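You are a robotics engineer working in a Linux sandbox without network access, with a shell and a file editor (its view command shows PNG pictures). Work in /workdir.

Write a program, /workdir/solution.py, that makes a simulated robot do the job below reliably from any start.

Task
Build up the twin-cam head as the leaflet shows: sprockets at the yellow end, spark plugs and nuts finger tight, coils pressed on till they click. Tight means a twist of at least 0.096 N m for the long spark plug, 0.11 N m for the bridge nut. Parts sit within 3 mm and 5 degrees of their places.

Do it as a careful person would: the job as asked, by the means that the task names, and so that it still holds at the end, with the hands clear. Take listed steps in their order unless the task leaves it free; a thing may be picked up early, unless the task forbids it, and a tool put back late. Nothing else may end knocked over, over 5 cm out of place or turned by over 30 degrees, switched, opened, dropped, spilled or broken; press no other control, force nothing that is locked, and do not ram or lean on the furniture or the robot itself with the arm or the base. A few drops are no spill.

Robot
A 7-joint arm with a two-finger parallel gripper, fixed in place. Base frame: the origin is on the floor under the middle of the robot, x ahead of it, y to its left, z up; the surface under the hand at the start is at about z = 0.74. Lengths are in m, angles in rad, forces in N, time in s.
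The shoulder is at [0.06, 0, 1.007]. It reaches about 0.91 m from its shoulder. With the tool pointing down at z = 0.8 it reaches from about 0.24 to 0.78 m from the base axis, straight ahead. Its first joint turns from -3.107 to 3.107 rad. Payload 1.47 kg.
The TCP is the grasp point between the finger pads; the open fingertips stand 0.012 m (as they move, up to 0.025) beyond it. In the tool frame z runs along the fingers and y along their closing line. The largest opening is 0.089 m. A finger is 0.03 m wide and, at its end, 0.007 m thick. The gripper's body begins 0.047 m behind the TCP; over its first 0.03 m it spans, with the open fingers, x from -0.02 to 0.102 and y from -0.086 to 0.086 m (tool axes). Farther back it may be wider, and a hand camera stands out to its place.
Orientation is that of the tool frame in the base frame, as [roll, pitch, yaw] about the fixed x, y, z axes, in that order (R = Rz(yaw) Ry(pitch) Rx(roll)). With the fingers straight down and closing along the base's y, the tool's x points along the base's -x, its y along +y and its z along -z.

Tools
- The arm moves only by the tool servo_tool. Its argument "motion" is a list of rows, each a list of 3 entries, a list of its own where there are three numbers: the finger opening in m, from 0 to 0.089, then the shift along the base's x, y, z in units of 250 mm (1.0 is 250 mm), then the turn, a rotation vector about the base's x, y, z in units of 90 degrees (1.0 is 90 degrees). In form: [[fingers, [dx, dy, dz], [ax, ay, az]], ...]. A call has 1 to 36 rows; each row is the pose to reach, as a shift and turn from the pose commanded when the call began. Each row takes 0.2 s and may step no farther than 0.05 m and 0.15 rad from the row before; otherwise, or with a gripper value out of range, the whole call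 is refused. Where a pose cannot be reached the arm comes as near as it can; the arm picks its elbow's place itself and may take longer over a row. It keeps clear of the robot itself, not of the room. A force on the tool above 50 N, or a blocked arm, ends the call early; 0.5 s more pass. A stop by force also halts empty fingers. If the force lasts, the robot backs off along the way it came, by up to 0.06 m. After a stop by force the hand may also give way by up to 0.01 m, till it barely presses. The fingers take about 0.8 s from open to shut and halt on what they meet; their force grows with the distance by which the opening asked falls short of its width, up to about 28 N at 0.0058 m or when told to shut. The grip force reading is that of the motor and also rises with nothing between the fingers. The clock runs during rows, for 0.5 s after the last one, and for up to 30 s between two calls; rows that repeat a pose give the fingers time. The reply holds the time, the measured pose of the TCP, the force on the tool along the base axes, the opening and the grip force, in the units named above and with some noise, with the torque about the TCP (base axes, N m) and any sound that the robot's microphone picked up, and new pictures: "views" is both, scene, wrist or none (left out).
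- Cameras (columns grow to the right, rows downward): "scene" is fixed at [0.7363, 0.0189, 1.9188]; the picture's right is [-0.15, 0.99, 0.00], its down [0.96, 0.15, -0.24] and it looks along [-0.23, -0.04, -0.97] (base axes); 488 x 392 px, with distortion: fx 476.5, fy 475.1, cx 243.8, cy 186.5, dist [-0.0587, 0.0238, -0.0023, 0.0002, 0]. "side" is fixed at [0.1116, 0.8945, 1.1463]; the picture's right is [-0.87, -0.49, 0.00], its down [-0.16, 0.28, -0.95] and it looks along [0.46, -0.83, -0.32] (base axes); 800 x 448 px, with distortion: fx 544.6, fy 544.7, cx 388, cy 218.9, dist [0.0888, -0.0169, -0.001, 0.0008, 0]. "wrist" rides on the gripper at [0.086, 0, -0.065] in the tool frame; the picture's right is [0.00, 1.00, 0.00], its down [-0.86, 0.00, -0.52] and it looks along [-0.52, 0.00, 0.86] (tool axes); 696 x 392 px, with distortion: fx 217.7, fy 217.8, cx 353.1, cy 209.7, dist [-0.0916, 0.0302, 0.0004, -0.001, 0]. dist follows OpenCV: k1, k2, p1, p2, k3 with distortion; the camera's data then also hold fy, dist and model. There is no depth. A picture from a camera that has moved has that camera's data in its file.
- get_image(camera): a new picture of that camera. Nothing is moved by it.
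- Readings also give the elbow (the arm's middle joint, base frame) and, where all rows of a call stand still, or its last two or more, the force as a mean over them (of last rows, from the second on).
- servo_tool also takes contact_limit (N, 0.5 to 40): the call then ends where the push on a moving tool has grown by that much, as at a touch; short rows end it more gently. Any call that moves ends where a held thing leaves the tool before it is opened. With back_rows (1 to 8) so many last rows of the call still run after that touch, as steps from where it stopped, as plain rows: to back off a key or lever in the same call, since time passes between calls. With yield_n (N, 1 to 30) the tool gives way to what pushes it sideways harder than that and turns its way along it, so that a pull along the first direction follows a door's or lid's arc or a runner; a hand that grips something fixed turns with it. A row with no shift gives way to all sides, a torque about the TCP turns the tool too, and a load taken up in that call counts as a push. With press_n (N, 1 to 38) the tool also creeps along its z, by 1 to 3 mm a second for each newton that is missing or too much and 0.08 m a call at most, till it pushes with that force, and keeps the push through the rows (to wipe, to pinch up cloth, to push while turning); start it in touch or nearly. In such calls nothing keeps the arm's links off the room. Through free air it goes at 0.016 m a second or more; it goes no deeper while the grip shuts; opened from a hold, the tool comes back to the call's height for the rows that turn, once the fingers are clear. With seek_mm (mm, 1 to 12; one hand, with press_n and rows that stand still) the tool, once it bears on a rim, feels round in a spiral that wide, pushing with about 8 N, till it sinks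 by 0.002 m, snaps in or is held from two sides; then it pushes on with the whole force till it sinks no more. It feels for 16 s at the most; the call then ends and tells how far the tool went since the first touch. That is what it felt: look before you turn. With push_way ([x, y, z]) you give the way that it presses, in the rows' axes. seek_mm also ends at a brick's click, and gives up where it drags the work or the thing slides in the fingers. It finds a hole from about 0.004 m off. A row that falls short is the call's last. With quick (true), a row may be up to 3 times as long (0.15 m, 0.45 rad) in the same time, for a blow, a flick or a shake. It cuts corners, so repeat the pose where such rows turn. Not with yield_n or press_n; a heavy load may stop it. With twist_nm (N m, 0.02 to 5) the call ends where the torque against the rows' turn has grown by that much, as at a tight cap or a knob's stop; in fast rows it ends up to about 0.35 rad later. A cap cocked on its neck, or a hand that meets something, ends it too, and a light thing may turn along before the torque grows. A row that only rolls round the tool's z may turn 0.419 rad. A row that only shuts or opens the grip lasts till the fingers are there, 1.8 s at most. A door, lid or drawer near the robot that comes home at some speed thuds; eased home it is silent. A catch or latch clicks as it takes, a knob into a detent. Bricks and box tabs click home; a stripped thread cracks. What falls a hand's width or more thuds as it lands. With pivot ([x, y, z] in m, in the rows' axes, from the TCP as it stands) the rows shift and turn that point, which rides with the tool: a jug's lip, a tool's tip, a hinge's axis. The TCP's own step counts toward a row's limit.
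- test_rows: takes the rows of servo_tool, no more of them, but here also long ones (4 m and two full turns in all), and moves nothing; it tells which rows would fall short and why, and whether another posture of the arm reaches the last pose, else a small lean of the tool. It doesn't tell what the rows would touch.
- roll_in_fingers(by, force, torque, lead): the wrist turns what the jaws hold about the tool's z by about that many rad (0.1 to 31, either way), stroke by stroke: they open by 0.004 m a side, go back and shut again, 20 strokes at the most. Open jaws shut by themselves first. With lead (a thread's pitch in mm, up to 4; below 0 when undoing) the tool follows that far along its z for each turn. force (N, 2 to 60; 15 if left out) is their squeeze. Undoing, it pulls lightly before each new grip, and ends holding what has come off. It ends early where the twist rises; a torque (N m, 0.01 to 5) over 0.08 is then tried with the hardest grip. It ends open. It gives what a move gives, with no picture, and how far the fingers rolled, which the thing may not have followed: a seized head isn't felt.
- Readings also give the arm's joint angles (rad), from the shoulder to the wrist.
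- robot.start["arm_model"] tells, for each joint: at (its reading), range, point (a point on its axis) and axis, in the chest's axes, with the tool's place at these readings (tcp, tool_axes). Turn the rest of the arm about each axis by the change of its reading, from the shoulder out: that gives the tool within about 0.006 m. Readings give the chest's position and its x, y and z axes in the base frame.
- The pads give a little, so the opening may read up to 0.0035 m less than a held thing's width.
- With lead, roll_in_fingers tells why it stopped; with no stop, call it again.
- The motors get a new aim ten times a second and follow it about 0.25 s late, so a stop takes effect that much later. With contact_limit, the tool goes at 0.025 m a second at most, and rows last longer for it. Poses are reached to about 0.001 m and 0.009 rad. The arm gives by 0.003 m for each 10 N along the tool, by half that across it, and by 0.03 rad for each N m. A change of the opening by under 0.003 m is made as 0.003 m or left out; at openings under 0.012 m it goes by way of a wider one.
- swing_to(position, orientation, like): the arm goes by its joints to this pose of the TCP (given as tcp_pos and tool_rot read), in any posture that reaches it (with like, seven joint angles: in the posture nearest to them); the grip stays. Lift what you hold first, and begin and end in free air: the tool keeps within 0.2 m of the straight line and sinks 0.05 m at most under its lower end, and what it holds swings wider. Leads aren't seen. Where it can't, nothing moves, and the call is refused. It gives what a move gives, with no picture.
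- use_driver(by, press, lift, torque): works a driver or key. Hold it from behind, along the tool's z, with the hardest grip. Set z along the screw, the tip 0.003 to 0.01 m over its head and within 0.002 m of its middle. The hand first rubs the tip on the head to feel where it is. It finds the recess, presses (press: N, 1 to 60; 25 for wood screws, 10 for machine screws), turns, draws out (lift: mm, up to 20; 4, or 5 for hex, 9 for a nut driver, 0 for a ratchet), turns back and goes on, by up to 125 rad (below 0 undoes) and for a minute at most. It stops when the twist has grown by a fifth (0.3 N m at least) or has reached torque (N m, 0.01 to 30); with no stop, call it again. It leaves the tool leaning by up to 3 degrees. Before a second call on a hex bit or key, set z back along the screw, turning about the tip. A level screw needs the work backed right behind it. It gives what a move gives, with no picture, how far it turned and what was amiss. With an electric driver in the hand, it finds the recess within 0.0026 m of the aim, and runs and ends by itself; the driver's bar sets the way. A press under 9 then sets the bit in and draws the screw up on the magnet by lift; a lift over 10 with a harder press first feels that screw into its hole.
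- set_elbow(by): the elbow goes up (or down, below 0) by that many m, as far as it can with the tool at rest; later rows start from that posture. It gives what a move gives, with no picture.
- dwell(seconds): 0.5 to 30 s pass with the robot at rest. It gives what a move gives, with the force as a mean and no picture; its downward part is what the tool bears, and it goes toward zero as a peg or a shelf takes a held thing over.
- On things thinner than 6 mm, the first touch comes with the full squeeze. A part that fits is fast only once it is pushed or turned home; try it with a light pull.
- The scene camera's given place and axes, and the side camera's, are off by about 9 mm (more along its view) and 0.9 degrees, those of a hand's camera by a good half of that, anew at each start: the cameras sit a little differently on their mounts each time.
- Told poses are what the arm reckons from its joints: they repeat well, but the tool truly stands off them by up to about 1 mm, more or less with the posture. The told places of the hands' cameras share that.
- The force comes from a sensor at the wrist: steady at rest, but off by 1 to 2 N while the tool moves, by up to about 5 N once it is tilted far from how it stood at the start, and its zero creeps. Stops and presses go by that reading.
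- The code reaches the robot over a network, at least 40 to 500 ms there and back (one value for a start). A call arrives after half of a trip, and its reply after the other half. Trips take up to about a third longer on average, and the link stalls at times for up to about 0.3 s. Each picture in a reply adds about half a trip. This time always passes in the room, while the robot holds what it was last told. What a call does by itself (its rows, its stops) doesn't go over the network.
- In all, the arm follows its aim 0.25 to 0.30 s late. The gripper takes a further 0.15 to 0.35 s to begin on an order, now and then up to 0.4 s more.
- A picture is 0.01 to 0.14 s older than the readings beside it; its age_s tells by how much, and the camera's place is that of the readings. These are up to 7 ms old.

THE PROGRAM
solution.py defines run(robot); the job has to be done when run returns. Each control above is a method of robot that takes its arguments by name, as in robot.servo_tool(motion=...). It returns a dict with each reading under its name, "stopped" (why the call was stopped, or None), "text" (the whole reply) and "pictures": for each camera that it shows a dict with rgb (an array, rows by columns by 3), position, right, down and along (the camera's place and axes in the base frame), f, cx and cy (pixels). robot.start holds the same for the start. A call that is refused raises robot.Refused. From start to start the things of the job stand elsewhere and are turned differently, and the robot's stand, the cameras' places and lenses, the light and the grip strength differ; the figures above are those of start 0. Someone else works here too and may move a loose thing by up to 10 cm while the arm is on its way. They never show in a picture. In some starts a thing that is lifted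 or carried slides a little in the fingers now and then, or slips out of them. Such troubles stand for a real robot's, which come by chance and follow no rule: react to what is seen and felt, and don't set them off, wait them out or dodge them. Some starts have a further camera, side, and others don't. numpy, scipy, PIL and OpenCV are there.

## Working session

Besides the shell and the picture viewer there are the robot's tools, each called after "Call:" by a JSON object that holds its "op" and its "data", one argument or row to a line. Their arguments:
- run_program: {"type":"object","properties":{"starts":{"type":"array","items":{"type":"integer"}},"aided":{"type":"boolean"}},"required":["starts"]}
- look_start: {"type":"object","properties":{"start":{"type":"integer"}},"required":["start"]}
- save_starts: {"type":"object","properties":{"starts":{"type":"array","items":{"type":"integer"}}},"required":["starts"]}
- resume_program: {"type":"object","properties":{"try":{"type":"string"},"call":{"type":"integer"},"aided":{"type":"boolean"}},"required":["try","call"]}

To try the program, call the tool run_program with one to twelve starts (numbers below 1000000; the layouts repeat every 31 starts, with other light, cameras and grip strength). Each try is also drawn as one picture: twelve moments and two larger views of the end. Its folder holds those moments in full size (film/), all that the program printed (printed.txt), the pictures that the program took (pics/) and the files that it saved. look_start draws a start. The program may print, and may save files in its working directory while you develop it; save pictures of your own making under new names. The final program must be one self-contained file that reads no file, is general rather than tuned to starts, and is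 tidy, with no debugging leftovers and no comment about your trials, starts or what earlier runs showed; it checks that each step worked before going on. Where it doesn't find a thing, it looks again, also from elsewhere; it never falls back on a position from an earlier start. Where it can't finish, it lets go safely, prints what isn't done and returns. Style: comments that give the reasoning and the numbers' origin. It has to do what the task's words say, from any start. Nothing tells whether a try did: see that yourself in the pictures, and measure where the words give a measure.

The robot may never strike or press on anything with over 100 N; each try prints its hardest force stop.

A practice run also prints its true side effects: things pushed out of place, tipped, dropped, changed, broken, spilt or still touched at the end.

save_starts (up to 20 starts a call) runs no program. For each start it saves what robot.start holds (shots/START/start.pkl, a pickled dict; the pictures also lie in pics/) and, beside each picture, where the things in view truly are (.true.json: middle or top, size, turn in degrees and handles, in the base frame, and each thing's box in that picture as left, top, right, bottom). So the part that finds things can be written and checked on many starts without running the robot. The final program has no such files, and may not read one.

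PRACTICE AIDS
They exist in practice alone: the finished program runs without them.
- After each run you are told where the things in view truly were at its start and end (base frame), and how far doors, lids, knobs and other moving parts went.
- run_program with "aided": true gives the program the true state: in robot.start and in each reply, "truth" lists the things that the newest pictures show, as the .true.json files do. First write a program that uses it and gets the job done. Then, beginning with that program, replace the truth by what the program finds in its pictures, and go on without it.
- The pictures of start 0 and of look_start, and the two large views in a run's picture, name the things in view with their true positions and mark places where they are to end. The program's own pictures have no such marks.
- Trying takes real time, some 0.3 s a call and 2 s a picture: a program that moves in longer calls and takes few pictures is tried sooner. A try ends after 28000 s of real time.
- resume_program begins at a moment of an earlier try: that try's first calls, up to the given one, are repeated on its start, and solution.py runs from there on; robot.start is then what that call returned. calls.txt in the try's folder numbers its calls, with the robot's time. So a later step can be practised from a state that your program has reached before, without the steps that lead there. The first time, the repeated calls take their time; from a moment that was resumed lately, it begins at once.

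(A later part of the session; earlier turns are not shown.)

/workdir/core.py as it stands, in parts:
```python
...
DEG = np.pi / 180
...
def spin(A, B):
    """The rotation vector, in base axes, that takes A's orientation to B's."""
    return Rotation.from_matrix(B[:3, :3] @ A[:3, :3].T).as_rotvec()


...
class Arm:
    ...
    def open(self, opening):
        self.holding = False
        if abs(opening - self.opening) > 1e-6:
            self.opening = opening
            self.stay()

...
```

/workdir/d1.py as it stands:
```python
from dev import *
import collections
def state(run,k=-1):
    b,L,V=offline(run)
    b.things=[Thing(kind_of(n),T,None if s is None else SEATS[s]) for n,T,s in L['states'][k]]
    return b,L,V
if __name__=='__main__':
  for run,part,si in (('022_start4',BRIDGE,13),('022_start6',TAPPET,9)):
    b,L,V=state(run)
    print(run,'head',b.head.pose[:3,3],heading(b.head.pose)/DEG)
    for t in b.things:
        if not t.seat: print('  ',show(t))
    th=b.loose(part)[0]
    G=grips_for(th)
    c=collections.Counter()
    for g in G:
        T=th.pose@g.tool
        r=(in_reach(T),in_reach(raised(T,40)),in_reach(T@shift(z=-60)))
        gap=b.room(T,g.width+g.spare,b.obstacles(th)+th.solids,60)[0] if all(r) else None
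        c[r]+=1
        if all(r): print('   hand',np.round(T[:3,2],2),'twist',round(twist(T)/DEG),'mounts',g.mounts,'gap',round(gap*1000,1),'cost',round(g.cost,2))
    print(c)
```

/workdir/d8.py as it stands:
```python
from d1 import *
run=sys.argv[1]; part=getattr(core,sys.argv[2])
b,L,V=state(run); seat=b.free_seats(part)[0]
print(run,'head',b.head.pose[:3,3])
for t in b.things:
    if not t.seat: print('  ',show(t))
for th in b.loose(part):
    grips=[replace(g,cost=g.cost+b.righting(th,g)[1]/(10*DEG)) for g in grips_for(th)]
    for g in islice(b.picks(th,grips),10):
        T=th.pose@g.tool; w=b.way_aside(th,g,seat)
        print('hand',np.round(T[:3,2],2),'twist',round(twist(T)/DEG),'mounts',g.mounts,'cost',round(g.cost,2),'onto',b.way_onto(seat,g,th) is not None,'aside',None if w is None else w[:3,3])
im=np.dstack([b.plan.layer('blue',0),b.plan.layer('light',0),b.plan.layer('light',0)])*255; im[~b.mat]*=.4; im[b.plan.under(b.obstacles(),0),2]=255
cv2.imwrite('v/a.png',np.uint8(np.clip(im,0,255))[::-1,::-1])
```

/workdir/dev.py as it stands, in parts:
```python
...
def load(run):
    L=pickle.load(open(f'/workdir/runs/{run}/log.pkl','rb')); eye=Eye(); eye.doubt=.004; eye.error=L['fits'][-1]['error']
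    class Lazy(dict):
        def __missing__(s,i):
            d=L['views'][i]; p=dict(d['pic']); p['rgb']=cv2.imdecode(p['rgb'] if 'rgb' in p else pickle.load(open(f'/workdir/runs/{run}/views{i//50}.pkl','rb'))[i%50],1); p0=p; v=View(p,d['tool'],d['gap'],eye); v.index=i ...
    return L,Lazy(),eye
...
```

```bash
cd /workdir; n=$(grep -n ">> fill 19" runs/025_start20/log.txt | cut -d: -f1); tail -n +$n runs/025_start20/log.txt | grep -v "  look" | head -70 | cut -c1-210
```

```text
>> fill 19 coil 2138
>> examine F_COIL [ 0.3704 -0.2661  0.7547] z[-0.92 -0.39  0.05] x[ 0.39 -0.86  0.34] 2153
  fit 428 examine coil [172, 173, 174, 175] [ 0.3703 -0.2662  0.7543] d [-1.1  0.4 -1.3] [ 0.1 -0.1  0.8] share 0.88
  fit 429 examine coil [172, 173, 174, 175] [ 0.3695 -0.2663  0.754 ] d [-1.9  0.3 -1.7] [-3.9  9.1  1.9] share 0.43
  fit 430 examine coil [172, 173, 174, 175] [ 0.3703 -0.2662  0.7543] d [-1.1  0.4 -2.7] [-1.1  2.6  0.8] share 0.88
  fit 432 examine coil [172, 173, 174, 175] [ 0.3703 -0.2662  0.7543] d [-0.  -0.1 -0.4] [ 0.  -0.   0.2] share 0.86
   found F_COIL [ 0.3703 -0.2662  0.7543] z[-0.92 -0.4   0.05] x[ 0.4  -0.9   0.18] 0.86
!! TROUBLE bring there is no way to take the coil 2178
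>> free_hand  2178
>> examine F_COIL [ 0.3703 -0.2662  0.7543] z[-0.92 -0.4   0.05] x[ 0.4  -0.9   0.18] 2198
  fit 433 examine coil [176, 177, 178, 179] [ 0.3702 -0.2664  0.7546] d [-1.1  0.8 -1. ] [-0.   0.1  0.8] share 0.87
  fit 435 examine coil [176, 177, 178, 179] [ 0.3703 -0.2664  0.7546] d [-1.1  0.3 -2.5] [-1.2  2.9  0.8] share 0.88
  fit 437 examine coil [176, 177, 178, 179] [ 0.3703 -0.2664  0.7546] d [-0.1 -0.2  0.3] [ 0.  -0.  -0.1] share 0.87
   found F_COIL [ 0.3703 -0.2664  0.7546] z[-0.92 -0.39  0.05] x[ 0.4  -0.9   0.18] 0.87
!! TROUBLE bring there is no way to take the coil 2216
>> free_hand  2216
>> examine F_COIL [ 0.3703 -0.2664  0.7546] z[-0.92 -0.39  0.05] x[ 0.4  -0.9   0.18] 2237
  fit 438 examine coil [180, 181, 182, 183] [ 0.3704 -0.2663  0.7546] d [-1.4  0.6 -1.1] [0.  0.  0.8] share 0.86
  fit 439 examine coil [180, 181, 182, 183] [ 0.3696 -0.2663  0.7543] d [-2.2  0.5 -1.4] [-4.   9.4  2. ] share 0.4
  fit 440 examine coil [180, 181, 182, 183] [ 0.3704 -0.2663  0.7545] d [-0.9  0.6 -2.5] [-1.1  2.7  0.8] share 0.86
  fit 442 examine coil [180, 181, 182, 183] [ 0.3704 -0.2663  0.7546] d [ 0.1  0.1 -0. ] [-0.   0.1 -0. ] share 0.85
   found F_COIL [ 0.3704 -0.2663  0.7546] z[-0.92 -0.39  0.05] x[ 0.4  -0.9   0.18] 0.85
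!! TROUBLE bring there is no way to take the coil 2255
>> free_hand  2255
>> examine F_COIL [ 0.3704 -0.2663  0.7546] z[-0.92 -0.39  0.05] x[ 0.4  -0.9   0.18] 2275
  fit 443 examine coil [184, 185, 186, 187] [ 0.3703 -0.2664  0.7546] d [-1.1  0.4 -1.1] [-0.   0.2  1.3] share 0.87
  fit 444 examine coil [184, 185, 186, 187] [ 0.3697 -0.2664  0.7544] d [-1.7  0.4 -1.3] [-3.8  9.2  2.1] share 0.41
  fit 445 examine coil [184, 185, 186, 187] [ 0.3703 -0.2664  0.7546] d [-1.1  0.4 -2.4] [-1.2  2.9  0.8] share 0.88
  fit 447 examine coil [184, 185, 186, 187] [ 0.3705 -0.2663  0.7547] d [0.1 0.  0.1] [-0.2  0.5  0. ] share 0.86
   found F_COIL [ 0.3705 -0.2663  0.7547] z[-0.92 -0.39  0.06] x[ 0.4  -0.9   0.18] 0.86
!! TROUBLE bring there is no way to take the coil 2299
>> free_hand  2299
>> examine F_COIL [ 0.3705 -0.2663  0.7547] z[-0.92 -0.39  0.06] x[ 0.4  -0.9   0.18] 2320
  fit 448 examine coil [188, 189, 190, 191] [ 0.3704 -0.2662  0.7546] d [-1.   0.6 -1. ] [-0.1  0.4  1.3] share 0.86
  fit 450 examine coil [188, 189, 190, 191] [ 0.3705 -0.2662  0.7547] d [-1.   0.6 -2.4] [-1.3  3.2  0.8] share 0.85
  fit 452 examine coil [188, 189, 190, 191] [ 0.3705 -0.2662  0.7547] d [-0.   0.1  0. ] [ 0.1 -0.2 -0. ] share 0.86
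   found F_COIL [ 0.3705 -0.2662  0.7547] z[-0.92 -0.39  0.06] x[ 0.4  -0.9   0.18] 0.86
!! TROUBLE bring there is no way to take the coil 2338
>> free_hand  2338
>> examine F_COIL [ 0.3705 -0.2662  0.7547] z[-0.92 -0.39  0.06] x[ 0.4  -0.9   0.18] 2359
  fit 453 examine coil [192, 193, 194, 195] [ 0.3704 -0.2662  0.7546] d [-1.1  0.5 -1.1] [0.1 0.  1.4] share 0.88
  fit 455 examine coil [192, 193, 194, 195] [ 0.3704 -0.2662  0.7546] d [-1.   0.5 -2.5] [-1.2  2.9  0.9] share 0.87
  fit 457 examine coil [192, 193, 194, 195] [ 0.3703 -0.2663  0.7546] d [-0.2 -0.1 -0.2] [ 0.2 -0.5  0.1] share 0.87
   found F_COIL [ 0.3703 -0.2663  0.7546] z[-0.92 -0.4   0.05] x[ 0.4  -0.9   0.18] 0.87
!! TROUBLE bring there is no way to take the coil 2377
>> free_hand  2377
>> examine F_COIL [ 0.3703 -0.2663  0.7546] z[-0.92 -0.4   0.05] x[ 0.4  -0.9   0.18] 2398
  fit 458 examine coil [196, 197, 198, 199] [ 0.3705 -0.2663  0.7549] d [-0.8  0.5 -0.8] [0.  0.2 1.3] share 0.87
  fit 460 examine coil [196, 197, 198, 199] [ 0.3705 -0.2663  0.7549] d [-0.8  0.5 -2.2] [-1.3  3.1  0.8] share 0.86
  fit 462 examine coil [196, 197, 198, 199] [ 0.3705 -0.2663  0.7548] d [ 0.2 -0.   0.2] [-0.2  0.4 -0.1] share 0.86
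   found F_COIL [ 0.3705 -0.2663  0.7548] z[-0.92 -0.4   0.06] x[ 0.4  -0.9   0.18] 0.86
!! TROUBLE bring there is no way to take the coil 2416
>> free_hand  2416
>> examine F_COIL [ 0.3705 -0.2663  0.7548] z[-0.92 -0.4   0.06] x[ 0.4  -0.9   0.18] 2437
  fit 463 examine coil [200, 201, 202, 203] [ 0.3703 -0.2663  0.7542] d [-1.2  0.5 -1.5] [0.1 0.  1.3] share 0.89
  fit 464 examine coil [200, 201, 202, 203] [ 0.3695 -0.2664  0.7539] d [-2.1  0.4 -1.7] [-4.1  9.9  2.2] share 0.42
  fit 465 examine coil [200, 201, 202, 203] [ 0.3703 -0.2663  0.7542] d [-1.2  0.5 -2.9] [-1.1  2.8  0.9] share 0.89
  fit 467 examine coil [200, 201, 202, 203] [ 0.3703 -0.2663  0.7542] d [-0.2 -0.  -0.6] [ 0.2 -0.4  0. ] share 0.88
   found F_COIL [ 0.3703 -0.2663  0.7542] z[-0.92 -0.4   0.05] x[ 0.4  -0.9   0.18] 0.88
!! TROUBLE bring there is no way to take the coil 2455
>> free_hand  2455
>> examine F_COIL [ 0.3703 -0.2663  0.7542] z[-0.92 -0.4   0.05] x[ 0.4  -0.9   0.18] 2476
  fit 468 examine coil [204, 205, 206, 207] [ 0.3704 -0.2662  0.7543] d [-1.4  0.  -1.4] [ 0.1 -0.2  1.4] share 0.88
  fit 470 examine coil [204, 205, 206, 207] [ 0.3704 -0.2662  0.7543] d [-0.9  0.5 -2.8] [-1.   2.5  0.9] share 0.88
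  fit 472 examine coil [204, 205, 206, 207] [ 0.3703 -0.2662  0.7543] d [0.  0.  0.1] [ 0.  -0.1  0.1] share 0.88
   found F_COIL [ 0.3703 -0.2662  0.7543] z[-0.92 -0.4   0.05] x[ 0.4  -0.9   0.18] 0.88
!! TROUBLE bring there is no way to take the coil 2501
>> free_hand  2501
>> examine F_COIL [ 0.3703 -0.2662  0.7543] z[-0.92 -0.4   0.05] x[ 0.4  -0.9   0.18] 2521
  fit 473 examine coil [208, 209, 210, 211] [ 0.3705 -0.2663  0.7545] d [-0.8  0.4 -1.1] [0.  0.2 1.4] share 0.86
```

```bash
cd /workdir; cat > d18.py <<'E'
from dev import *
L,V,eye=load('025_start18')
for i in range(19,24):
    v=L['views'][i]
    print(i,v['who'],round(v['time']),v['tool'][:3,3],v['gap'],[(t['centre'],t['tilt']) for t in v['truth'] if 'plug' in t['name']])
ims=[cv2.resize(V[i].pic['rgb'][120:392,200:500],None,fx=2,fy=2) for i in (20,21)]
cv2.imwrite('v/a.png',np.hstack(ims)[...,::-1])
E
python3 d18.py; grep -n "^SEATS" -A12 src/b_models.py; grep -n "^PLUG\|^LYING_PLUG" -A7 src/b_models.py
```

```text
19 take 106 [ 0.2898 -0.5171  0.8762] 0.0227 [([0.289, -0.517, 0.788], 0), ([0.299, -0.576, 0.788], 0)]
20 take 116 [ 0.2905 -0.5184  0.8468] 0.0105 [([0.289, -0.517, 0.792], 1), ([0.299, -0.576, 0.788], 0)]
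21 carry 122 [ 0.4712 -0.2602  0.9214] 0.0105 [([0.464, -0.257, 0.884], 33), ([0.324, -0.368, 0.788], 0)]
22 carry 135 [ 0.2898 -0.5187  0.8678] 0.0105 [([0.285, -0.51, 0.83], 36), ([0.324, -0.368, 0.788], 0)]
23 <lambda> 144 [ 0.2742 -0.4803  0.9705] 0.0889 [([0.301, -0.56, 0.748], 95), ([0.324, -0.368, 0.788], 0)]
275:SEATS = ([Seat(PLUG, shift(*at, 33), ROUND, 38, 8) for at in WELLS]
276-         + [Seat(TAPPET, shift(*at, -1), ROUND, 14, 7) for at in BORES]
277-         + [Seat(INLET, shift(0, -45, 27), (0,), 14, 8), Seat(EXHAUST, shift(0, 45, 27), (0,), 14, 8)]
278-         + [Seat(BRIDGE, shift(x, 0, 38.5) @ turn(Z, np.pi / 2), (0, 180), 33, 6) for x in both(92)]
279-         + [Seat(NUT, shift(*at, 63.2), ROUND, 3, 8) for at in STUDS]
280-         + [Seat(COIL, shift(*at, 74.5) @ turn(Z, -np.pi / 2), ROUND, 42, 12) for at in WELLS])
281-PITCH = 1.25                # mm, of both threads
282-# The twist to stop at (N m: half as much again as is asked, to allow for the sensor), and the thread's length in turns.
283-THREADS = {PLUG: (0.15, 4), NUT: (0.17, 6)}
284-
285-
286-@dataclass(eq=False)
287-class Thing:
133:PLUG = Kind(
134-    "spark plug", rest=48, turns=0, count=2, least=0.3, loose=(5, 5, 0.4, 0.7, 0.7, 0),
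135-    solids=[post(7, (-41, -24)), post(9.4, (-24, -3)), post(5.5, (-3, 33)), post(3, (33, 41))],
136-    pattern=[(colour, h, weight, [points]) for h in (50, 62, 74) for colour, weight, points in
137-             (("grey", 0.3, disc(4)), ("grey", -0.35, disc(18, 12)), ("blue", 0.15, disc(4)), ("blue", -0.15, disc(18, 12)))],
138-    edges=np.vstack([limbs((0, 0, 1), (0, 0, 31), 5.5, "blue", -1, 16), limbs((0, 0, 35), (0, 0, 40), 3, "blue", 0, 4),
139-                     ring((0, 0, 41), 3, "blue", 0, 12)]))
140-
--
200:LYING_PLUG = replace(
201-    PLUG, rest=8, stance=ON_ITS_SIDE, turns=360, least=0.45,
202-    pattern=[("grey", 10, 0.8, [patch((-38, 34), (-3.5, 3.5))]), ("grey", 10, -0.8, [patch((-40, 40), (s * 13, s * 18)) for s in (-1, 1)]),
203-             ("light", 10, 0.3, [patch((0, 28), (-3, 3))]), ("light", 10, -0.3, [patch((-39, -26), (-4, 4))])])
204-LOOKS = {INLET: [INLET], EXHAUST: [EXHAUST], BRIDGE: [BRIDGE], COIL: [COIL, STANDING_COIL], PLUG: [PLUG, LYING_PLUG],
205-         TAPPET: [TAPPET], NUT: [NUT]}
206-
207-
```

View /workdir/v/a.png

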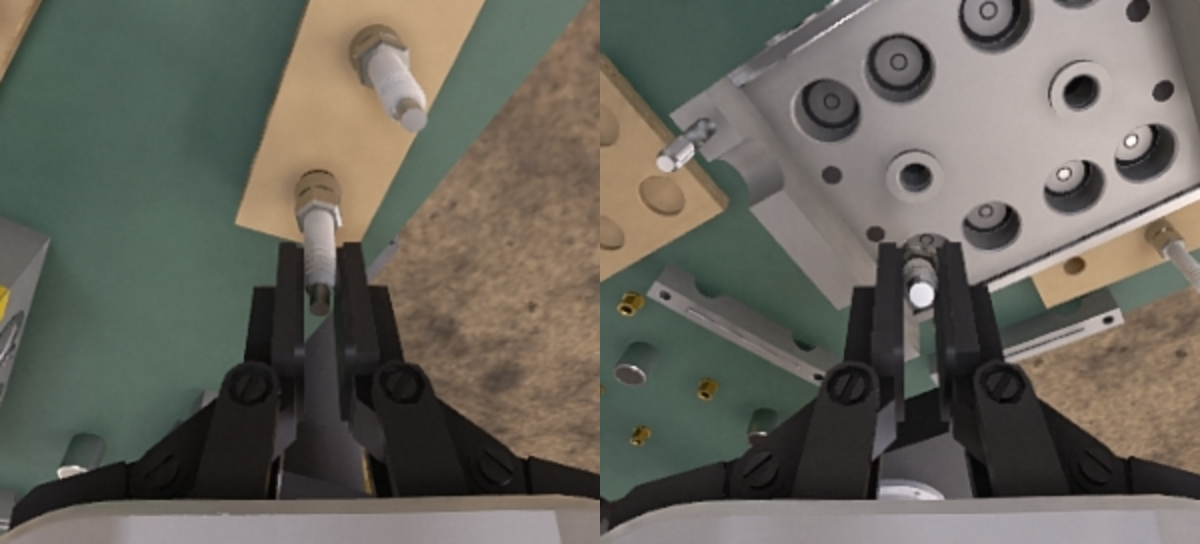

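```bash
cd /workdir; cat > d18.py <<'E'
from dev import *
L,V,eye=load('025_start18')
for i in (20,21):
    fs=[f for f in L['fits'] if f['who']=='check_grip' and f['views']==[i]]
    T0=fs[0]['T0']
    for f in fs: print(i,np.round((f['T0']-T0)[:3,3]*1000),'->',np.round((f['T']-T0)[:3,3]*1000),np.round(spin(T0,f['T'])/DEG),round(f['share'],2))
E
python3 d18.py; cat src/c_vision.py
```

```text
20 [0. 0. 0.] -> [ 1. -1. -0.] [-1. -1. -0.] 0.48
20 [0. 0. 5.] -> [-1.  1.  7.] [2. 1. 0.] 0.89
20 [0. 0. 0.] -> [ 1. -1. -0.] [-2. -1. -0.] 0.48
20 [ 0.  0. -5.] -> [-0.  1. -5.] [0. 0. 0.] 0.56
20 [  0.   0. -10.] -> [  1.  -1. -11.] [-2. -1. -0.] 0.48
20 [  0.   0. -15.] -> [ -0.  -0. -15.] [-1. -0. -0.] 0.52
20 [  0.   0. -20.] -> [ -1.   1. -20.] [1. 1. 0.] 0.48
20 [  0.   0. -25.] -> [ -1.   2. -25.] [3. 1. 0.] 0.52
20 [  0.   0. -30.] -> [ -0.   0. -30.] [0. 0. 0.] 0.34
20 [-0.  1.  0.] -> [-1.  1.  1.] [6. 4. 0.] 0.75
20 [ 0. -1.  0.] -> [ 1. -2.  0.] [-9. -5. -0.] 0.44
20 [-1.  2.  0.] -> [-0.  0.  0.] [8. 5. 0.] 0.75
20 [ 1. -2.  0.] -> [ 1. -2.  1.] [-11.  -7.  -0.] 0.53
21 [0. 0. 0.] -> [-0.  0.  0.] [-0.  0. -0.] 0.0
21 [0. 0. 5.] -> [ 2. -1.  4.] [-2. -3.  0.] 0.14
21 [0. 0. 0.] -> [ 1. -0. -0.] [-1. -1.  0.] 0.14
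21 [ 0.  0. -5.] -> [-0.  0. -5.] [ 0.  1. -0.] 0.13
21 [  0.   0. -10.] -> [  1.  -1. -10.] [-1. -1.  0.] 0.15
21 [  0.   0. -15.] -> [ -0.   0. -15.] [ 0.  0. -0.] 0.12
21 [  0.   0. -20.] -> [  4.  -2. -21.] [-3. -5.  0.] 0.59
21 [  0.   0. -25.] -> [  3.  -2. -26.] [-2. -3.  0.] 0.62
21 [  0.   0. -30.] -> [  2.  -1. -30.] [-1. -2.  0.] 0.74
21 [-0.  0.  0.] -> [ 2. -1. -1.] [ 1.  1. -0.] 0.14
21 [ 0. -0. -0.] -> [-1.  0.  0.] [-2. -4.  0.] 0.14
21 [-0.  0.  0.] -> [-1.  1.  1.] [ 7. 12. -0.] 0.17
21 [ 0. -0. -0.] -> [ 0. -0. -0.] [ -6. -10.   0.] 0.13


# ---------------------------------------------------------------- pictures

def ramp(value, low, high):
    return np.clip((value - low) / (high - low), 0, 1)


class View:
    """A wrist picture, split into colour maps, with the pose of the tool that took it."""

    def __init__(self, picture, tool, gap, eye):
        self.tool, self.gap, self.eye = tool, gap, eye
        self.rgb = picture["rgb"]
        self.size = np.array(self.rgb.shape[1::-1])
        self.told = pose(picture["position"])
        self.told[:3, :3] = Rotation.from_matrix(np.transpose([picture[k] for k in ("right", "down", "along")])).as_matrix()
        self.focal = np.array([picture["f"], picture.get("fy", picture["f"])])
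        self.centre = np.array([picture["cx"], picture["cy"]])
        self.dist = picture.get("dist", [0] * 5)
        self.maps = eye.colour_maps(self.rgb)

    @property
    def camera(self):
        return nudged(self.told, self.eye.error)

    def project(self, points, camera=None):
        camera = self.camera if camera is None else camera
        q = (points - camera[:3, 3]) @ camera[:3, :3]
        depth = np.maximum(q[..., 2], 1e-3)
        x, y = np.clip(q[..., 0] / depth, -4, 4), np.clip(q[..., 1] / depth, -4, 4)
        k1, k2, p1, p2, k3 = self.dist
        r2 = x * x + y * y
        gain = 1 + r2 * (k1 + r2 * (k2 + r2 * k3))
        bent = [x * gain + 2 * p1 * x * y + p2 * (r2 + 2 * x * x), y * gain + p1 * (r2 + 2 * y * y) + 2 * p2 * x * y]
        return np.stack(bent, -1) * self.focal + self.centre

    def colour(self, name, uv, how=cv2.INTER_LINEAR):
        return sample(self.maps[COLOURS.index(name)].astype(np.float32), uv, how)

    def unhidden(self, carried=None):
        """1 where neither the hand nor what it carries is in the way."""
        points = hand_points(round(self.gap / MM))[0]
        points = apply(self.tool, points if carried is None else np.vstack([points, carried]))
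        depth = apply(inv(self.camera), points)[:, 2]
        radii = self.focal[0] * self.eye.doubt / np.maximum(depth, 0.02)
        mask = np.zeros(self.size[::-1], np.uint8)
        mask[3:-3, 3:-3] = 1
        for (u, v), radius in zip(self.project(points)[depth > 0.02], radii[depth > 0.02]):
            cv2.circle(mask, (int(u), int(v)), int(radius), 0, -1)
        return mask


def sample(image, uv, how=cv2.INTER_LINEAR):
    uv = np.asarray(uv, np.float32)
    return cv2.remap(image, uv[..., 0], uv[..., 1], how)


class Eye:
    """What is learnt about the wrist camera: how it sits on its mount, and its colour cast."""

    def __init__(self):
        self.error = np.zeros(6)
        self.doubt = 0.012          # m by which the fingers' outline is widened; smaller once calibrated
        self.mat = np.array([84.0, 110.0, 105.0])

    def colour_maps(self, rgb):
        """Materials are told apart by log ratios to the green mat's colour, which cancels exposure and cast."""
        sharp = rgb.astype(np.float32) + 5
        soft = cv2.GaussianBlur(sharp, (0, 0), 0.7)
        r, g, b = np.moveaxis(soft[::3, ::3], -1, 0)
        on_mat = (r < 0.86 * g) & (b > 0.8 * g) & (b < 1.08 * g) & (g > 50)
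        if on_mat.mean() > 0.05:
            self.mat = np.median(soft[::3, ::3][on_mat], axis=0)
        r, g, b = np.moveaxis(np.log(soft / self.mat.astype(np.float32)), -1, 0)
        redness, yellowness = r - g - 0.25, g - b + 0.085      # both are 0 on bare metal
        green, warm = ramp(-redness, 0.04, 0.2), ramp(yellowness, 0.08, 0.2)
        red, brass = ramp(redness - 0.4 * yellowness, 0.18, 0.5), ramp(yellowness, 0.38, 0.6)
        grey = (1 - green) * (1 - warm) * (1 - red)
        ruddy, light, blue = np.moveaxis(sharp / (2 * self.mat).astype(np.float32), -1, 0)
        wood, dark = warm * (1 - green) * (1 - brass) * (1 - red), ramp(-g, 0.2, 0.7) * (1 - green)
        maps = [light, blue, 0.8 * ruddy - blue, ruddy - 1.5 * light, green * (1 - brass), wood, brass * (1 - red), red, grey, dark]
        return np.stack(maps).astype(np.float16)


class Plan:
    """Pictures laid flat onto level planes and averaged: only what lies at a plane's height stays sharp."""
    CELL = 0.002

    def __init__(self, views, table, low, high):
        self.views, self.table, self.low = views, table, np.array(low, float)
        self.shape = tuple(fft.next_fast_len(int(n), True) for n in (np.array(high) - low) / self.CELL)
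        self.grid = self.low + np.moveaxis(np.indices(self.shape), 0, -1) * self.CELL
        self.masks = [view.unhidden() for view in views]
        self.layers = {}

    def cells(self, points):
        cells = np.rint((points[..., :2] - self.low) / self.CELL).astype(int)
        return tuple(np.moveaxis(np.clip(cells, 0, np.array(self.shape) - 1), -1, 0))

    def layer(self, colour, height):
        if (colour, height) not in self.layers:
            coarse = self.grid[::4, ::4]
            points = np.dstack([coarse, np.full(coarse.shape[:2], self.table + height * MM)])
            cells = np.moveaxis(np.indices(self.shape)[::-1], 0, -1) / 4
            total, weights = np.zeros(self.shape, np.float32), np.full(self.shape, 1e-4, np.float32)
            for view, mask in zip(self.views, self.masks):
                rays = view.camera[:3, 3] - points
                # Steep views count most: in them tall things hide least.
                steep = np.maximum(rays[..., 2] / norm(rays, axis=-1), 0) ** 6
                fine = sample(np.dstack([view.project(points), steep]).astype(np.float32), cells)
                weight = fine[..., 2] * sample(mask, fine[..., :2], cv2.INTER_NEAREST)
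                total += weight * view.colour(colour, fine[..., :2])
                weights += weight
            self.layers[colour, height] = total / weights
        return self.layers[colour, height]

    def score(self, kind, places, lift):
        """The pattern's score at places given as rows of x, y, yaw."""
        total = 0
        for colour, height, weight, patches in kind.pattern:
            points = np.vstack(patches)
            points = points[::1 + len(points) // 500] @ (1, 1j)
            at = (places[:, :1] + 1j * places[:, 1:2] + np.exp(1j * places[:, 2:]) * points - self.low @ (1, 1j)) / self.CELL
            total = total + weight * sample(self.layer(colour, height + lift), np.dstack([at.imag, at.real])).mean(1)
        return total

    def match(self, kind, allowed=True, lift=0, most=None):
        """The best separate matches of a kind's pattern, as (score, pose)."""
        step = 8 * DEG
        best, best_yaw = np.full(self.shape, -9.0), np.zeros(self.shape)
        spectra = {(c, h): fft.rfft2(self.layer(c, h + lift)) for c, h, _, _ in kind.pattern}
        for yaw in np.arange(0, max(kind.turns, 1) * DEG, step):
            kernels = {key: np.zeros(self.shape, np.float32) for key in spectra}
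            for colour, height, weight, patches in kind.pattern:
                at = -np.exp(1j * yaw) * (np.vstack(patches) @ (1, 1j)) / self.CELL
                cells = tuple(np.rint(v).astype(int) % n for v, n in zip((at.real, at.imag), self.shape))
                np.add.at(kernels[colour, height], cells, weight / len(at))
            score = fft.irfft2(sum(spectra[key] * fft.rfft2(kernels[key]) for key in spectra), self.shape)
            best_yaw[score > best] = yaw
            best = np.maximum(best, score)
        best = np.where(allowed, best, -9)
        found = []
        for _ in range(most or kind.count + 3):
            cell = np.unravel_index(best.argmax(), self.shape)
            if best[cell] < 0.6 * kind.least:
                break
            place = np.r_[self.grid[cell], best_yaw[cell]]
            for scale in (1, 0.5, 0.25):
                places = place + scale * np.array(list(product(*[range(-2, 3)] * 3))) * (
                    self.CELL, self.CELL, step / 4 if kind.turns else 0)
                scores = self.score(kind, places, lift)
                place = places[scores.argmax()]
            T = pose((*place[:2], self.table + (kind.rest + lift) * MM), Z * place[2]) @ kind.stance
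            best[self.under(placed(T, kind.solids), 0.006)] = -9
            best[norm(self.grid - self.grid[cell], axis=-1) < 0.012] = -9
            if scores.max() >= kind.least:
                found.append((scores.max(), T))
        return sorted(found, key=lambda match: -match[0])

    def under(self, solids, margin):
        """The cells beneath the solids."""
        covered = np.zeros(self.shape, np.uint8)
        for solid in solids:
            cells = (skin([solid], np.max(solid[1]) / 2)[:, :2] - self.low) / self.CELL
            cv2.fillConvexPoly(covered, cv2.convexHull(np.rint(cells[:, ::-1]).astype(np.int32)), 1)
        return cv2.distanceTransform(1 - covered, cv2.DIST_L2, 3) <= margin / self.CELL


def outline(kind, T, viewpoint):
    """The kind's edge points in its own frame, with limbs where they lie as seen from the viewpoint."""
    points, tangents, normals, radius = np.split(kind.edges[:, :10].copy(), (3, 6, 9), axis=1)
    to_camera = apply(inv(T), viewpoint) - points
    to_camera -= tangents * np.sum(to_camera * tangents, 1, keepdims=True)
    sine = np.abs(radius) / norm(to_camera, axis=1, keepdims=True)
    side = np.sign(radius) * np.cross(tangents, unit(to_camera))
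    rim = side * np.sqrt(1 - np.minimum(sine, 1) ** 2) + unit(to_camera) * sine
    return points + np.abs(radius) * rim, tangents, np.where(radius != 0, rim, normals)


def in_sight(view, mask, points, solids):
    """Which points are in the picture, with neither the mask nor a solid before them."""
    rays = points[:, None] + unit(view.camera[:3, 3] - points)[:, None] * np.r_[2:10:2, 10:90:5][:, None] * MM
    free = distance(rays.reshape(-1, 3), solids, 0.001).reshape(len(points), -1).min(1) > -0.0006
    return free & (sample(mask, view.project(points)[None], cv2.INTER_NEAREST)[0] > 0)


def find_edges(view, mask, kind, T, solids, reach):
    """Looks across each visible model edge, up to reach pixels, for the picture's edge.

    Returns the model points that found one, where they found it, the direction looked along, and how many looked."""
    own, tangents, normals = outline(kind, T, view.camera[:3, 3])
    points = apply(T, own)
    uv = view.project(points)
    across = unit(view.project(apply(T, own + 1e-4 * tangents)) - uv)[:, ::-1] * (1, -1)
    lean = np.sum(across * (view.project(apply(T, own + 1e-4 * normals)) - uv), 1)
    across *= np.sign(lean)[:, None]
    seen = in_sight(view, mask, points, solids)
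    offsets = np.arange(-reach - 1, reach + 1.01, 0.25)
    scans = uv[:, None] + offsets[:, None] * across[:, None]
    colours, rising = kind.edges[:, 10].astype(int), kind.edges[:, 11:]
    profiles = np.zeros((len(COLOURS), *scans.shape[:2]))
    for colour in {0, *colours}:
        profiles[colour] = view.colour(COLOURS[colour], scans, cv2.INTER_CUBIC)
    slopes = profiles[..., 6:] - profiles[..., :-6]
    slope = slopes[colours, np.arange(len(own))]
    # Noise passes twice as easily for an edge of either sign, so that has to be stronger.
    slope = np.where(rising == 0, np.maximum(np.abs(slope), np.abs(slopes[0])) - 0.02, slope * rising)
    left, middle, right, offsets = slope[:, :-2], slope[:, 1:-1], slope[:, 2:], offsets[4:-4]
    strength = np.where((middle >= left) & (middle >= right), middle, 0)
    best = np.arange(len(own)), np.argmax(strength * np.exp(-(offsets / reach) ** 2), 1)
    offset = offsets[best[1]] + 0.125 * (left - right)[best] / ((left + right - 2 * middle)[best] - 1e-9)
    found = seen & (strength[best] > 0.03)
    return own[found], (uv + offset[:, None] * across)[found], across[found], seen.sum()


def softened(misses, scale):
    """Misses beyond the scale belong to some other edge, and count for less and less (Cauchy's loss)."""
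    return np.sign(misses) * scale * np.sqrt(np.log1p((misses / scale) ** 2))


def fit(kind, T, views, loose=None, axes=None, obstacles=(), carried=None, start=6.0, calibrate=False):
    """Moves T, within what is loose, till the model's edges lie on the pictures' edges.

    Returns the pose and the share of the visible edge that matches to a pixel. loose counts along T's own axes
    or the given ones; start is how far (mm) the edges may be off at first. With calibrate, the camera's place
    on its mount is fitted too."""
    axes = T if axes is None else axes
    spread = np.array(kind.loose if loose is None else loose) * np.repeat([MM, DEG], 3)
    spread = np.r_[spread, np.repeat([0.008, 0.02], 3) * calibrate]
    free, eye = spread > 0, views[0].eye
    first_error, masks = eye.error.copy(), [view.unhidden(carried) for view in views]

    def unpack(x):
        step = np.zeros(12)
        step[free] = x * spread[free]
        return nudged(axes, step[:6]) @ inv(axes) @ T, first_error + step[6:]

    def misses(x):
        moved, error = unpack(x)
        return np.concatenate([np.sum((view.project(apply(moved, own), nudged(view.told, error)) - uv) * across, 1)
                               for view, (own, uv, across, _) in zip(views, finds)])

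    x = np.zeros(free.sum())
    for share in (1, 0.6, 0.35, 0.2, 0):
        now, eye.error = unpack(x)
        solids = placed(now, kind.solids) + list(obstacles)
        reaches = [np.clip(share * start * MM * view.focal[0] / apart(view.camera, now), 1.5, 14) for view in views]
        finds = [find_edges(view, mask, kind, now, solids, reach) for view, mask, reach in zip(views, masks, reaches)]
        x = least_squares(lambda x: np.r_[softened(misses(x), max(reaches) / 3), x], x, ftol=1e-4, xtol=1e-4).x
    now, eye.error = unpack(x)
    return now, np.sum(np.abs(misses(x)) < 1) / max(sum(find[3] for find in finds), 12)


def turned_to_connector(T, views):
    """A coil's pose, turned about its axis so that the grey connector and the black sides of its head match best."""
    connector = skin([box((19, 27), (-8, 8), (31, 43))], 0.004)
    side = skin([box((16, 16), (-10, 10), (31, 43))], 0.004)
    sides = np.vstack([apply(turn(Z, k * np.pi / 2), side) for k in (1, 2, 3)])
    masks = [view.unhidden() for view in views]

    def score(T):
        total = 0
        for view, mask in zip(views, masks):
            for points, solids, sign in ((connector, COIL.solids[:-1], -1), (sides, COIL.solids, 1)):
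                points = apply(T, points)
                uv = view.project(points)[None]
                black = ramp(-view.colour("light", uv), -0.42, -0.27)
                fits = view.colour("grey", uv) * (1 - black) if sign < 0 else black
                total += np.mean((fits - 0.5) * in_sight(view, mask, points, placed(T, solids)))
        return total

    return max((T @ turn(Z, angle * DEG) for angle in range(0, 360, 10)), key=score)


def turned_to_shim(T, views):
    """A tappet's pose with z toward its shim, which is evenly lit from some side; the hollow always shows floor and wall.

    Between the darkest and the brightest twentieth there is a fifth at most on a shim, and two fifths in a hollow."""
    def unevenness(T):
        face = apply(T @ shift(z=13), np.pad(disc(9.5), ((0, 0), (0, 1))))
        levels = [np.percentile(view.colour("light", view.project(face)[None]), (5, 95))
                  for view in views if unit(view.camera[:3, 3] - T[:3, 3]) @ T[:3, 2] > 0.3]
        return min([(high - low) / (high + 0.1) for low, high in levels], default=0.33)

    return min(T, T @ UPSIDE_DOWN, key=unevenness)


def turned_to_sprocket(T, views):
    """A camshaft's pose with x toward the end that shows the dark sprocket and no mat: its lobes are the same both ways round."""
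    def darkness(T):
        face = apply(T @ shift(x=115), np.pad(disc(33, 20), ((0, 0), (1, 0))))
        pixels = [view.project(face)[None] for view in views]
        return sum(np.mean((view.colour("dark", uv) - view.colour("green", uv) / 2) * sample(view.unhidden(), uv))
                   for view, uv in zip(views, pixels))

    return max(T, T @ turn(Z, np.pi), key=darkness)
```

```bash
cd /workdir; cat d9.py; python3 d8.py 025_start20 COIL | tail; n=$(grep -n ">> fill 18" runs/025_start20/log.txt | cut -d: -f1); tail -n +$n runs/025_start20/log.txt | grep -v "  look\|  fit" | head -32 | cut -c1-190
```

```text
from d1 import *
run=sys.argv[1]; part=getattr(core,sys.argv[2])
b,L,V=state(run); th=b.loose(part)[0]
if len(sys.argv)>3: th.pose=L['fits'][int(sys.argv[3])]['T']
print(show(th))
for g in grips_for(th):
    T=th.pose@g.tool
    if all((in_reach(T),in_reach(raised(T,40)),in_reach(T@shift(z=-60)))):
        P=np.vstack(hand_points(round(g.width+g.spare)))
        ds=[(round(b.room(T,g.width+g.spare,o.solids,60)[0]*1000,1),o.kind.name[:6],np.round(P[distance(apply(T,P),o.solids).argmin()]*1000)) for o in b.things+[b.head]]
        print('hand',np.round(T[:3,2],2),'tw',round(twist(T)/DEG),g.mounts,[(float(a),n,p.tolist()) for a,n,p in ds if a<1])
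025_start20 head [ 0.5201 -0.1005  0.821 ]
   LEAFLET [ 0.727  -0.0235  0.741 ] z[0. 0. 1.] x[ 1.   -0.09  0.  ]
   TRAY [0.5895 0.199  0.741 ] z[0. 0. 1.] x[0. 1. 0.]
   CRADLE [ 0.5795 -0.414   0.741 ] z[0. 0. 1.] x[0.05 1.   0.  ]
   RACK [ 0.4115 -0.4075  0.741 ] z[0. 0. 1.] x[-0.05 -1.    0.  ]
   F_COIL [ 0.3705 -0.2663  0.7541] z[-0.92 -0.39  0.05] x[ 0.4  -0.9   0.18]
>> fill 18 coil 1746
>> take COIL [ 0.3586 -0.4999  0.7607] z[-0.85 -0.51 -0.11] x[ 0.49 -0.85  0.17] hand[ 0.6   0.36 -0.72] twist -91 mounts True 1762
   shut  [ 0.3554 -0.5021  0.7809] gap 0.0221 F [-0.7, 0.2, 0.6] T [-0.07, -0.03, -0.09]  ['mean force: [-0.68, 0.52, 0.66]']
   grip [135] kept 0.9 best 0.93 gap 0.0221 
  stop move 1795 [0.3662, -0.3431, 0.8256] F [-1.1, 0.3, 0.6] g 0.0 stopped in row 9: the held thing left the tool; the commanded pose is now the measured one []
!! TROUBLE insert it slipped out of the fingers 1795
>> free_hand  1795
>> search coil F_COIL [ 0.3589 -0.3418  0.8062] z[-0.76 -0.57  0.32] x[ 0.58 -0.81 -0.08] 1797
>> examine COIL [ 0.3535 -0.2673  0.757 ] z[-0.99 -0.15  0.  ] x[ 0. -0.  1.] 1807
   found F_COIL [ 0.3531 -0.2669  0.7543] z[-0.98 -0.2   0.06] x[ 0.2  -0.96  0.17] 0.88
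>> examine F_COIL [ 0.3531 -0.2669  0.7543] z[-0.98 -0.2   0.06] x[ 0.2  -0.96  0.17] 1845
   found F_COIL [ 0.3532 -0.2668  0.7543] z[-0.98 -0.2   0.06] x[ 0.21 -0.96  0.17] 0.89
>> take F_COIL [ 0.3532 -0.2668  0.7543] z[-0.98 -0.2   0.06] x[ 0.21 -0.96  0.17] hand[ 0.56  0.11 -0.82] twist -48 mounts True 1870
   shut  [ 0.3526 -0.2672  0.7737] gap 0.0221 F [-0.1, -0.3, 1.4] T [0.01, 0.02, -0.04]  ['mean force: [-0.32, -0.01, 1.06]']
   grip [146] kept 0.9 best 0.9 gap 0.0221 
  stop move 1898 [0.3534, -0.2667, 0.8107] F [-0.5, 0.1, 0.9] g 0.0 stopped in row 3: the held thing left the tool; the commanded pose is now the measured one []
!! TROUBLE insert it slipped out of the fingers 1898
>> free_hand  1898
>> search coil F_COIL [ 0.3536 -0.2667  0.79  ] z[-0.98 -0.2   0.06] x[ 0.21 -0.96  0.17] 1900
>> examine STANDING_COIL [ 0.3893 -0.2573  0.8   ] z[0. 0. 1.] x[1. 0. 0.] 1918
   found F_COIL [ 0.3704 -0.2661  0.7547] z[-0.92 -0.39  0.05] x[ 0.39 -0.86  0.34] 0.88
>> take COIL [ 0.4541 -0.5648  0.754 ] z[-0.47 -0.88  0.05] x[ 0.87 -0.45  0.17] hand[-0.02 -0.05 -1.  ] twist 63 mounts False 1965
   shut  [ 0.4523 -0.5685  0.7751] gap 0.0224 F [-0.4, 0.1, 0.9] T [-0.01, -0.08, -0.01]  ['mean force: [-0.53, 0.15, 0.78]']
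   grip [156] kept 0.94 best 0.94 gap 0.0224 
>> put_down [ 0.395 -0.58   0.759] z[-1. -0.  0.] 1987
>> examine F_COIL [ 0.395  -0.5802  0.7591] z[-1. -0.  0.] x[-0.   -0.98  0.17] 2006
   found F_COIL [ 0.3951 -0.5808  0.7546] z[-1.   -0.    0.05] x[ 0.01 -0.98  0.17] 0.87
>> take F_COIL [ 0.3951 -0.5808  0.7546] z[-1.   -0.    0.05] x[ 0.01 -0.98  0.17] hand[ 0.68  0.   -0.73] twist -52 mounts True 2018
   shut  [ 0.3975 -0.5805  0.7728] gap 0.0221 F [-0.1, 0.1, 0.7] T [-0.01, 0.02, -0.03]  ['mean force: [-0.46, 0.29, 0.8]']
   grip [163] kept 0.81 best 0.89 gap 0.0221 
   grip [164] kept 0.81 best 0.91 gap 0.0221 
  stop feel 2054 [0.5344, -0.0727, 0.8931] F [0.0, -0.8, 0.8] g 0.0221 stopped in row 16: the force on the tool changed by as much as was asked; the commanded pose now lies on the row's line
```

View /workdir/v/a.png

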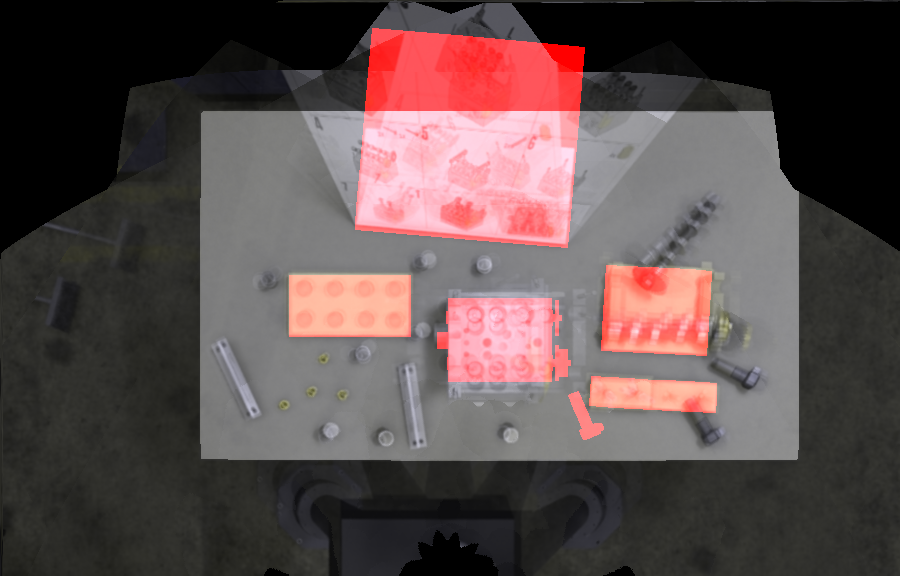

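```bash
cd /workdir; python3 d9.py 025_start20 COIL > v/o.txt; wc -l v/o.txt; python3 - <<'E'
import re,ast
L=[l for l in open('/workdir/v/o.txt') if l.startswith('hand')]
def worst(l): return min([a for a,_,_ in ast.literal_eval(l[l.index('[(') :])] if '[(' in l else [9])
for l in sorted(L,key=lambda l:-worst(l))[:14]: print(l.strip()[:200])
print()
for l in [l for l in L if '-1.  ]' in l][:12]: print(l.strip()[:200])
E
grep -n "^def hand_points" -A32 src/b_models.py; grep -n "^RACK\|^COIL" -A8 src/b_models.py
```

```text
477 v/o.txt
hand [ 0.19  0.08 -0.98] tw 115 False [(0.6, 'rack', [-15.0, -26.0, 20.0]), (0.6, 'coil', [15.0, -14.0, 1.0])]
hand [ 0.19  0.08 -0.98] tw 121 False [(-0.5, 'rack', [15.0, -26.0, 5.0])]
hand [ 0.19  0.08 -0.98] tw 115 False [(-0.7, 'rack', [-15.0, -28.0, 19.0])]
hand [ 0.06 -0.26 -0.96] tw 115 False [(-0.7, 'rack', [-15.0, -26.0, 20.0])]
hand [ 0.42  0.18 -0.89] tw 117 False [(-1.3, 'coil', [15.0, -21.0, 1.0])]
hand [ 0.42  0.18 -0.89] tw -63 False [(-1.3, 'coil', [-15.0, 21.0, 1.0])]
hand [-0.05 -0.02 -1.  ] tw 116 False [(-1.3, 'rack', [-15.0, -26.0, 12.0])]
hand [ 0.06 -0.26 -0.96] tw 115 False [(-2.0, 'rack', [-15.0, -28.0, 19.0])]
hand [-0.28 -0.12 -0.95] tw 116 False [(-2.3, 'coil', [15.0, -20.0, 24.0])]
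hand [-0.05 -0.02 -1.  ] tw 116 False [(-2.5, 'rack', [-15.0, -28.0, 12.0])]
hand [ 0.19  0.08 -0.98] tw -65 False [(-0.7, 'rack', [15.0, 28.0, 19.0]), (-2.6, 'inlet ', [110.0, -18.0, -50.0])]
hand [-0.15  0.22 -0.96] tw 115 False [(-2.6, 'rack', [-15.0, -26.0, 5.0])]
hand [ 0.19  0.08 -0.98] tw -65 False [(0.6, 'rack', [15.0, 26.0, 20.0]), (-2.6, 'inlet ', [110.0, -18.0, -50.0]), (0.6, 'coil', [-15.0, 14.0, 1.0])]
hand [ 0.06 -0.26 -0.96] tw 116 False [(-2.6, 'rack', [-4.0, -26.0, 20.0])]

hand [-0.05 -0.02 -1.  ] tw 116 False [(-2.5, 'rack', [-15.0, -28.0, 12.0])]
hand [-0.05 -0.02 -1.  ] tw -64 False [(-2.5, 'rack', [15.0, 28.0, 12.0]), (-7.6, 'inlet ', [110.0, 6.0, -97.0])]
hand [-0.05 -0.02 -1.  ] tw 116 False [(-1.3, 'rack', [-15.0, -26.0, 12.0])]
hand [-0.05 -0.02 -1.  ] tw -64 False [(-1.3, 'rack', [15.0, 26.0, 12.0]), (-7.6, 'inlet ', [110.0, 6.0, -97.0])]
hand [-0.05 -0.02 -1.  ] tw 114 False [(-3.0, 'coil', [15.0, -20.0, 20.0])]
hand [-0.05 -0.02 -1.  ] tw -66 False [(-7.8, 'inlet ', [110.0, 0.0, -90.0]), (-3.0, 'coil', [-15.0, 20.0, 20.0])]
hand [-0.05 -0.02 -1.  ] tw 114 False [(-3.1, 'coil', [15.0, 14.0, 16.0])]
hand [-0.05 -0.02 -1.  ] tw -66 False [(-7.8, 'inlet ', [110.0, 0.0, -90.0]), (-3.1, 'coil', [-15.0, -14.0, 16.0])]
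hand [-0.05 -0.02 -1.  ] tw 118 False [(-5.8, 'rack', [-4.0, -28.0, 16.0])]
hand [-0.05 -0.02 -1.  ] tw -62 False [(-5.8, 'rack', [4.0, 28.0, 16.0]), (-7.5, 'inlet ', [96.0, 6.0, -97.0]), (-1.5, 'bridge', [110.0, -18.0, -97.0]), (-2.0, 'head', [110.0, -18.0, -50.0])]
hand [-0.05 -0.02 -1.  ] tw 118 False [(-3.9, 'rack', [-4.0, -26.0, 20.0])]
hand [-0.05 -0.02 -1.  ] tw -62 False [(-3.9, 'rack', [4.0, 26.0, 20.0]), (-7.5, 'inlet ', [96.0, 6.0, -97.0]), (-1.5, 'bridge', [110.0, -18.0, -97.0]), (-2.0, 'head', [110.0, -18.0, -50.0])]
186:COIL = Kind(
187-    "coil", rest=16, count=2, loose=(6, 6, 8, 0, 10, 3), stance=ON_ITS_SIDE @ turn(Z, np.pi),
188-    solids=[post(10.75, (-47, -2)), post(11.2, (-2, 25)), box((-16, 16), (-13, 13), (26, 46)),
189-            box((-13, 13), (-16, 16), (26, 46)), box((16, 27), (-8, 8), (29, 43))],
190-    pattern=[("red", 16, 0.75, [patch((-44, -5), (-7, 7))]), ("red", 16, -0.6, [border((-47, -2), (-11, 11))]),
191-             ("grey", 18, 0.3, [patch((1, 44), (-8, 8))]), ("wood", 18, -0.2, [patch((1, 44), (-8, 8))])],
192-    edges=np.vstack([limbs((0, 0, -45), (0, 0, -5), 10.75, "rosy", -1, 16), limbs((0, 0, 1), (0, 0, 22), 11.2, "light", 1, 7),
193-                     hoop((0, 0, -2), Z, 11, X, "rosy", -1, ROUND), hoop((0, 0, -47), -Z, 10.5, X, "rosy", -1, ROUND)]))
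194-STANDING_COIL = replace(
--
250:RACK = Kind("rack", [box((-126, 0), (-29, 29), (0, 24)), box((0, 126), (-29, 29), (0, 12))] + [post(5, (12, 42), x) for x in (31, 95)],
251-            pattern=[("wood", 24, 0.5, [patch((-124, -2), (-26, 26))]), ("wood", 12, 0.5, [patch((2, 124), (-26, 26))]),
252-                     ("wood", 18, -0.8, [border((-126, 126), (-29, 29), 5)])]
253-            + [("grey", h, 0.15, [disc(4, 0, x) for x in (-96, -36)]) for h in (50, 62, 74)])      # the plugs in it
254-# An A3 sheet on a stand that leans back by 25 degrees; its frame lies in the middle of its lower edge, x behind it.
255-# Its foot is drawn out over the mat that it hides, or its drawings would be taken for things that lie there.
256-LEAFLET = Kind("leaflet", placed(turn(Y, 25 * DEG), [box((-3, 6), (-213, 213), (0, 305))]) + [box((0, 400), (-213, 213), (0, 8))],
257-               pattern=[("grey", h, weight / 3, [patch(np.add(x, 0.466 * h), y) for y in ys]) for h in (10, 60, 120)
258-                        for weight, x, ys in ((1, (2, 8), [(-205, 205)]), (-0.6, (0, 8), [(-235, -215), (215, 235)]))]
```

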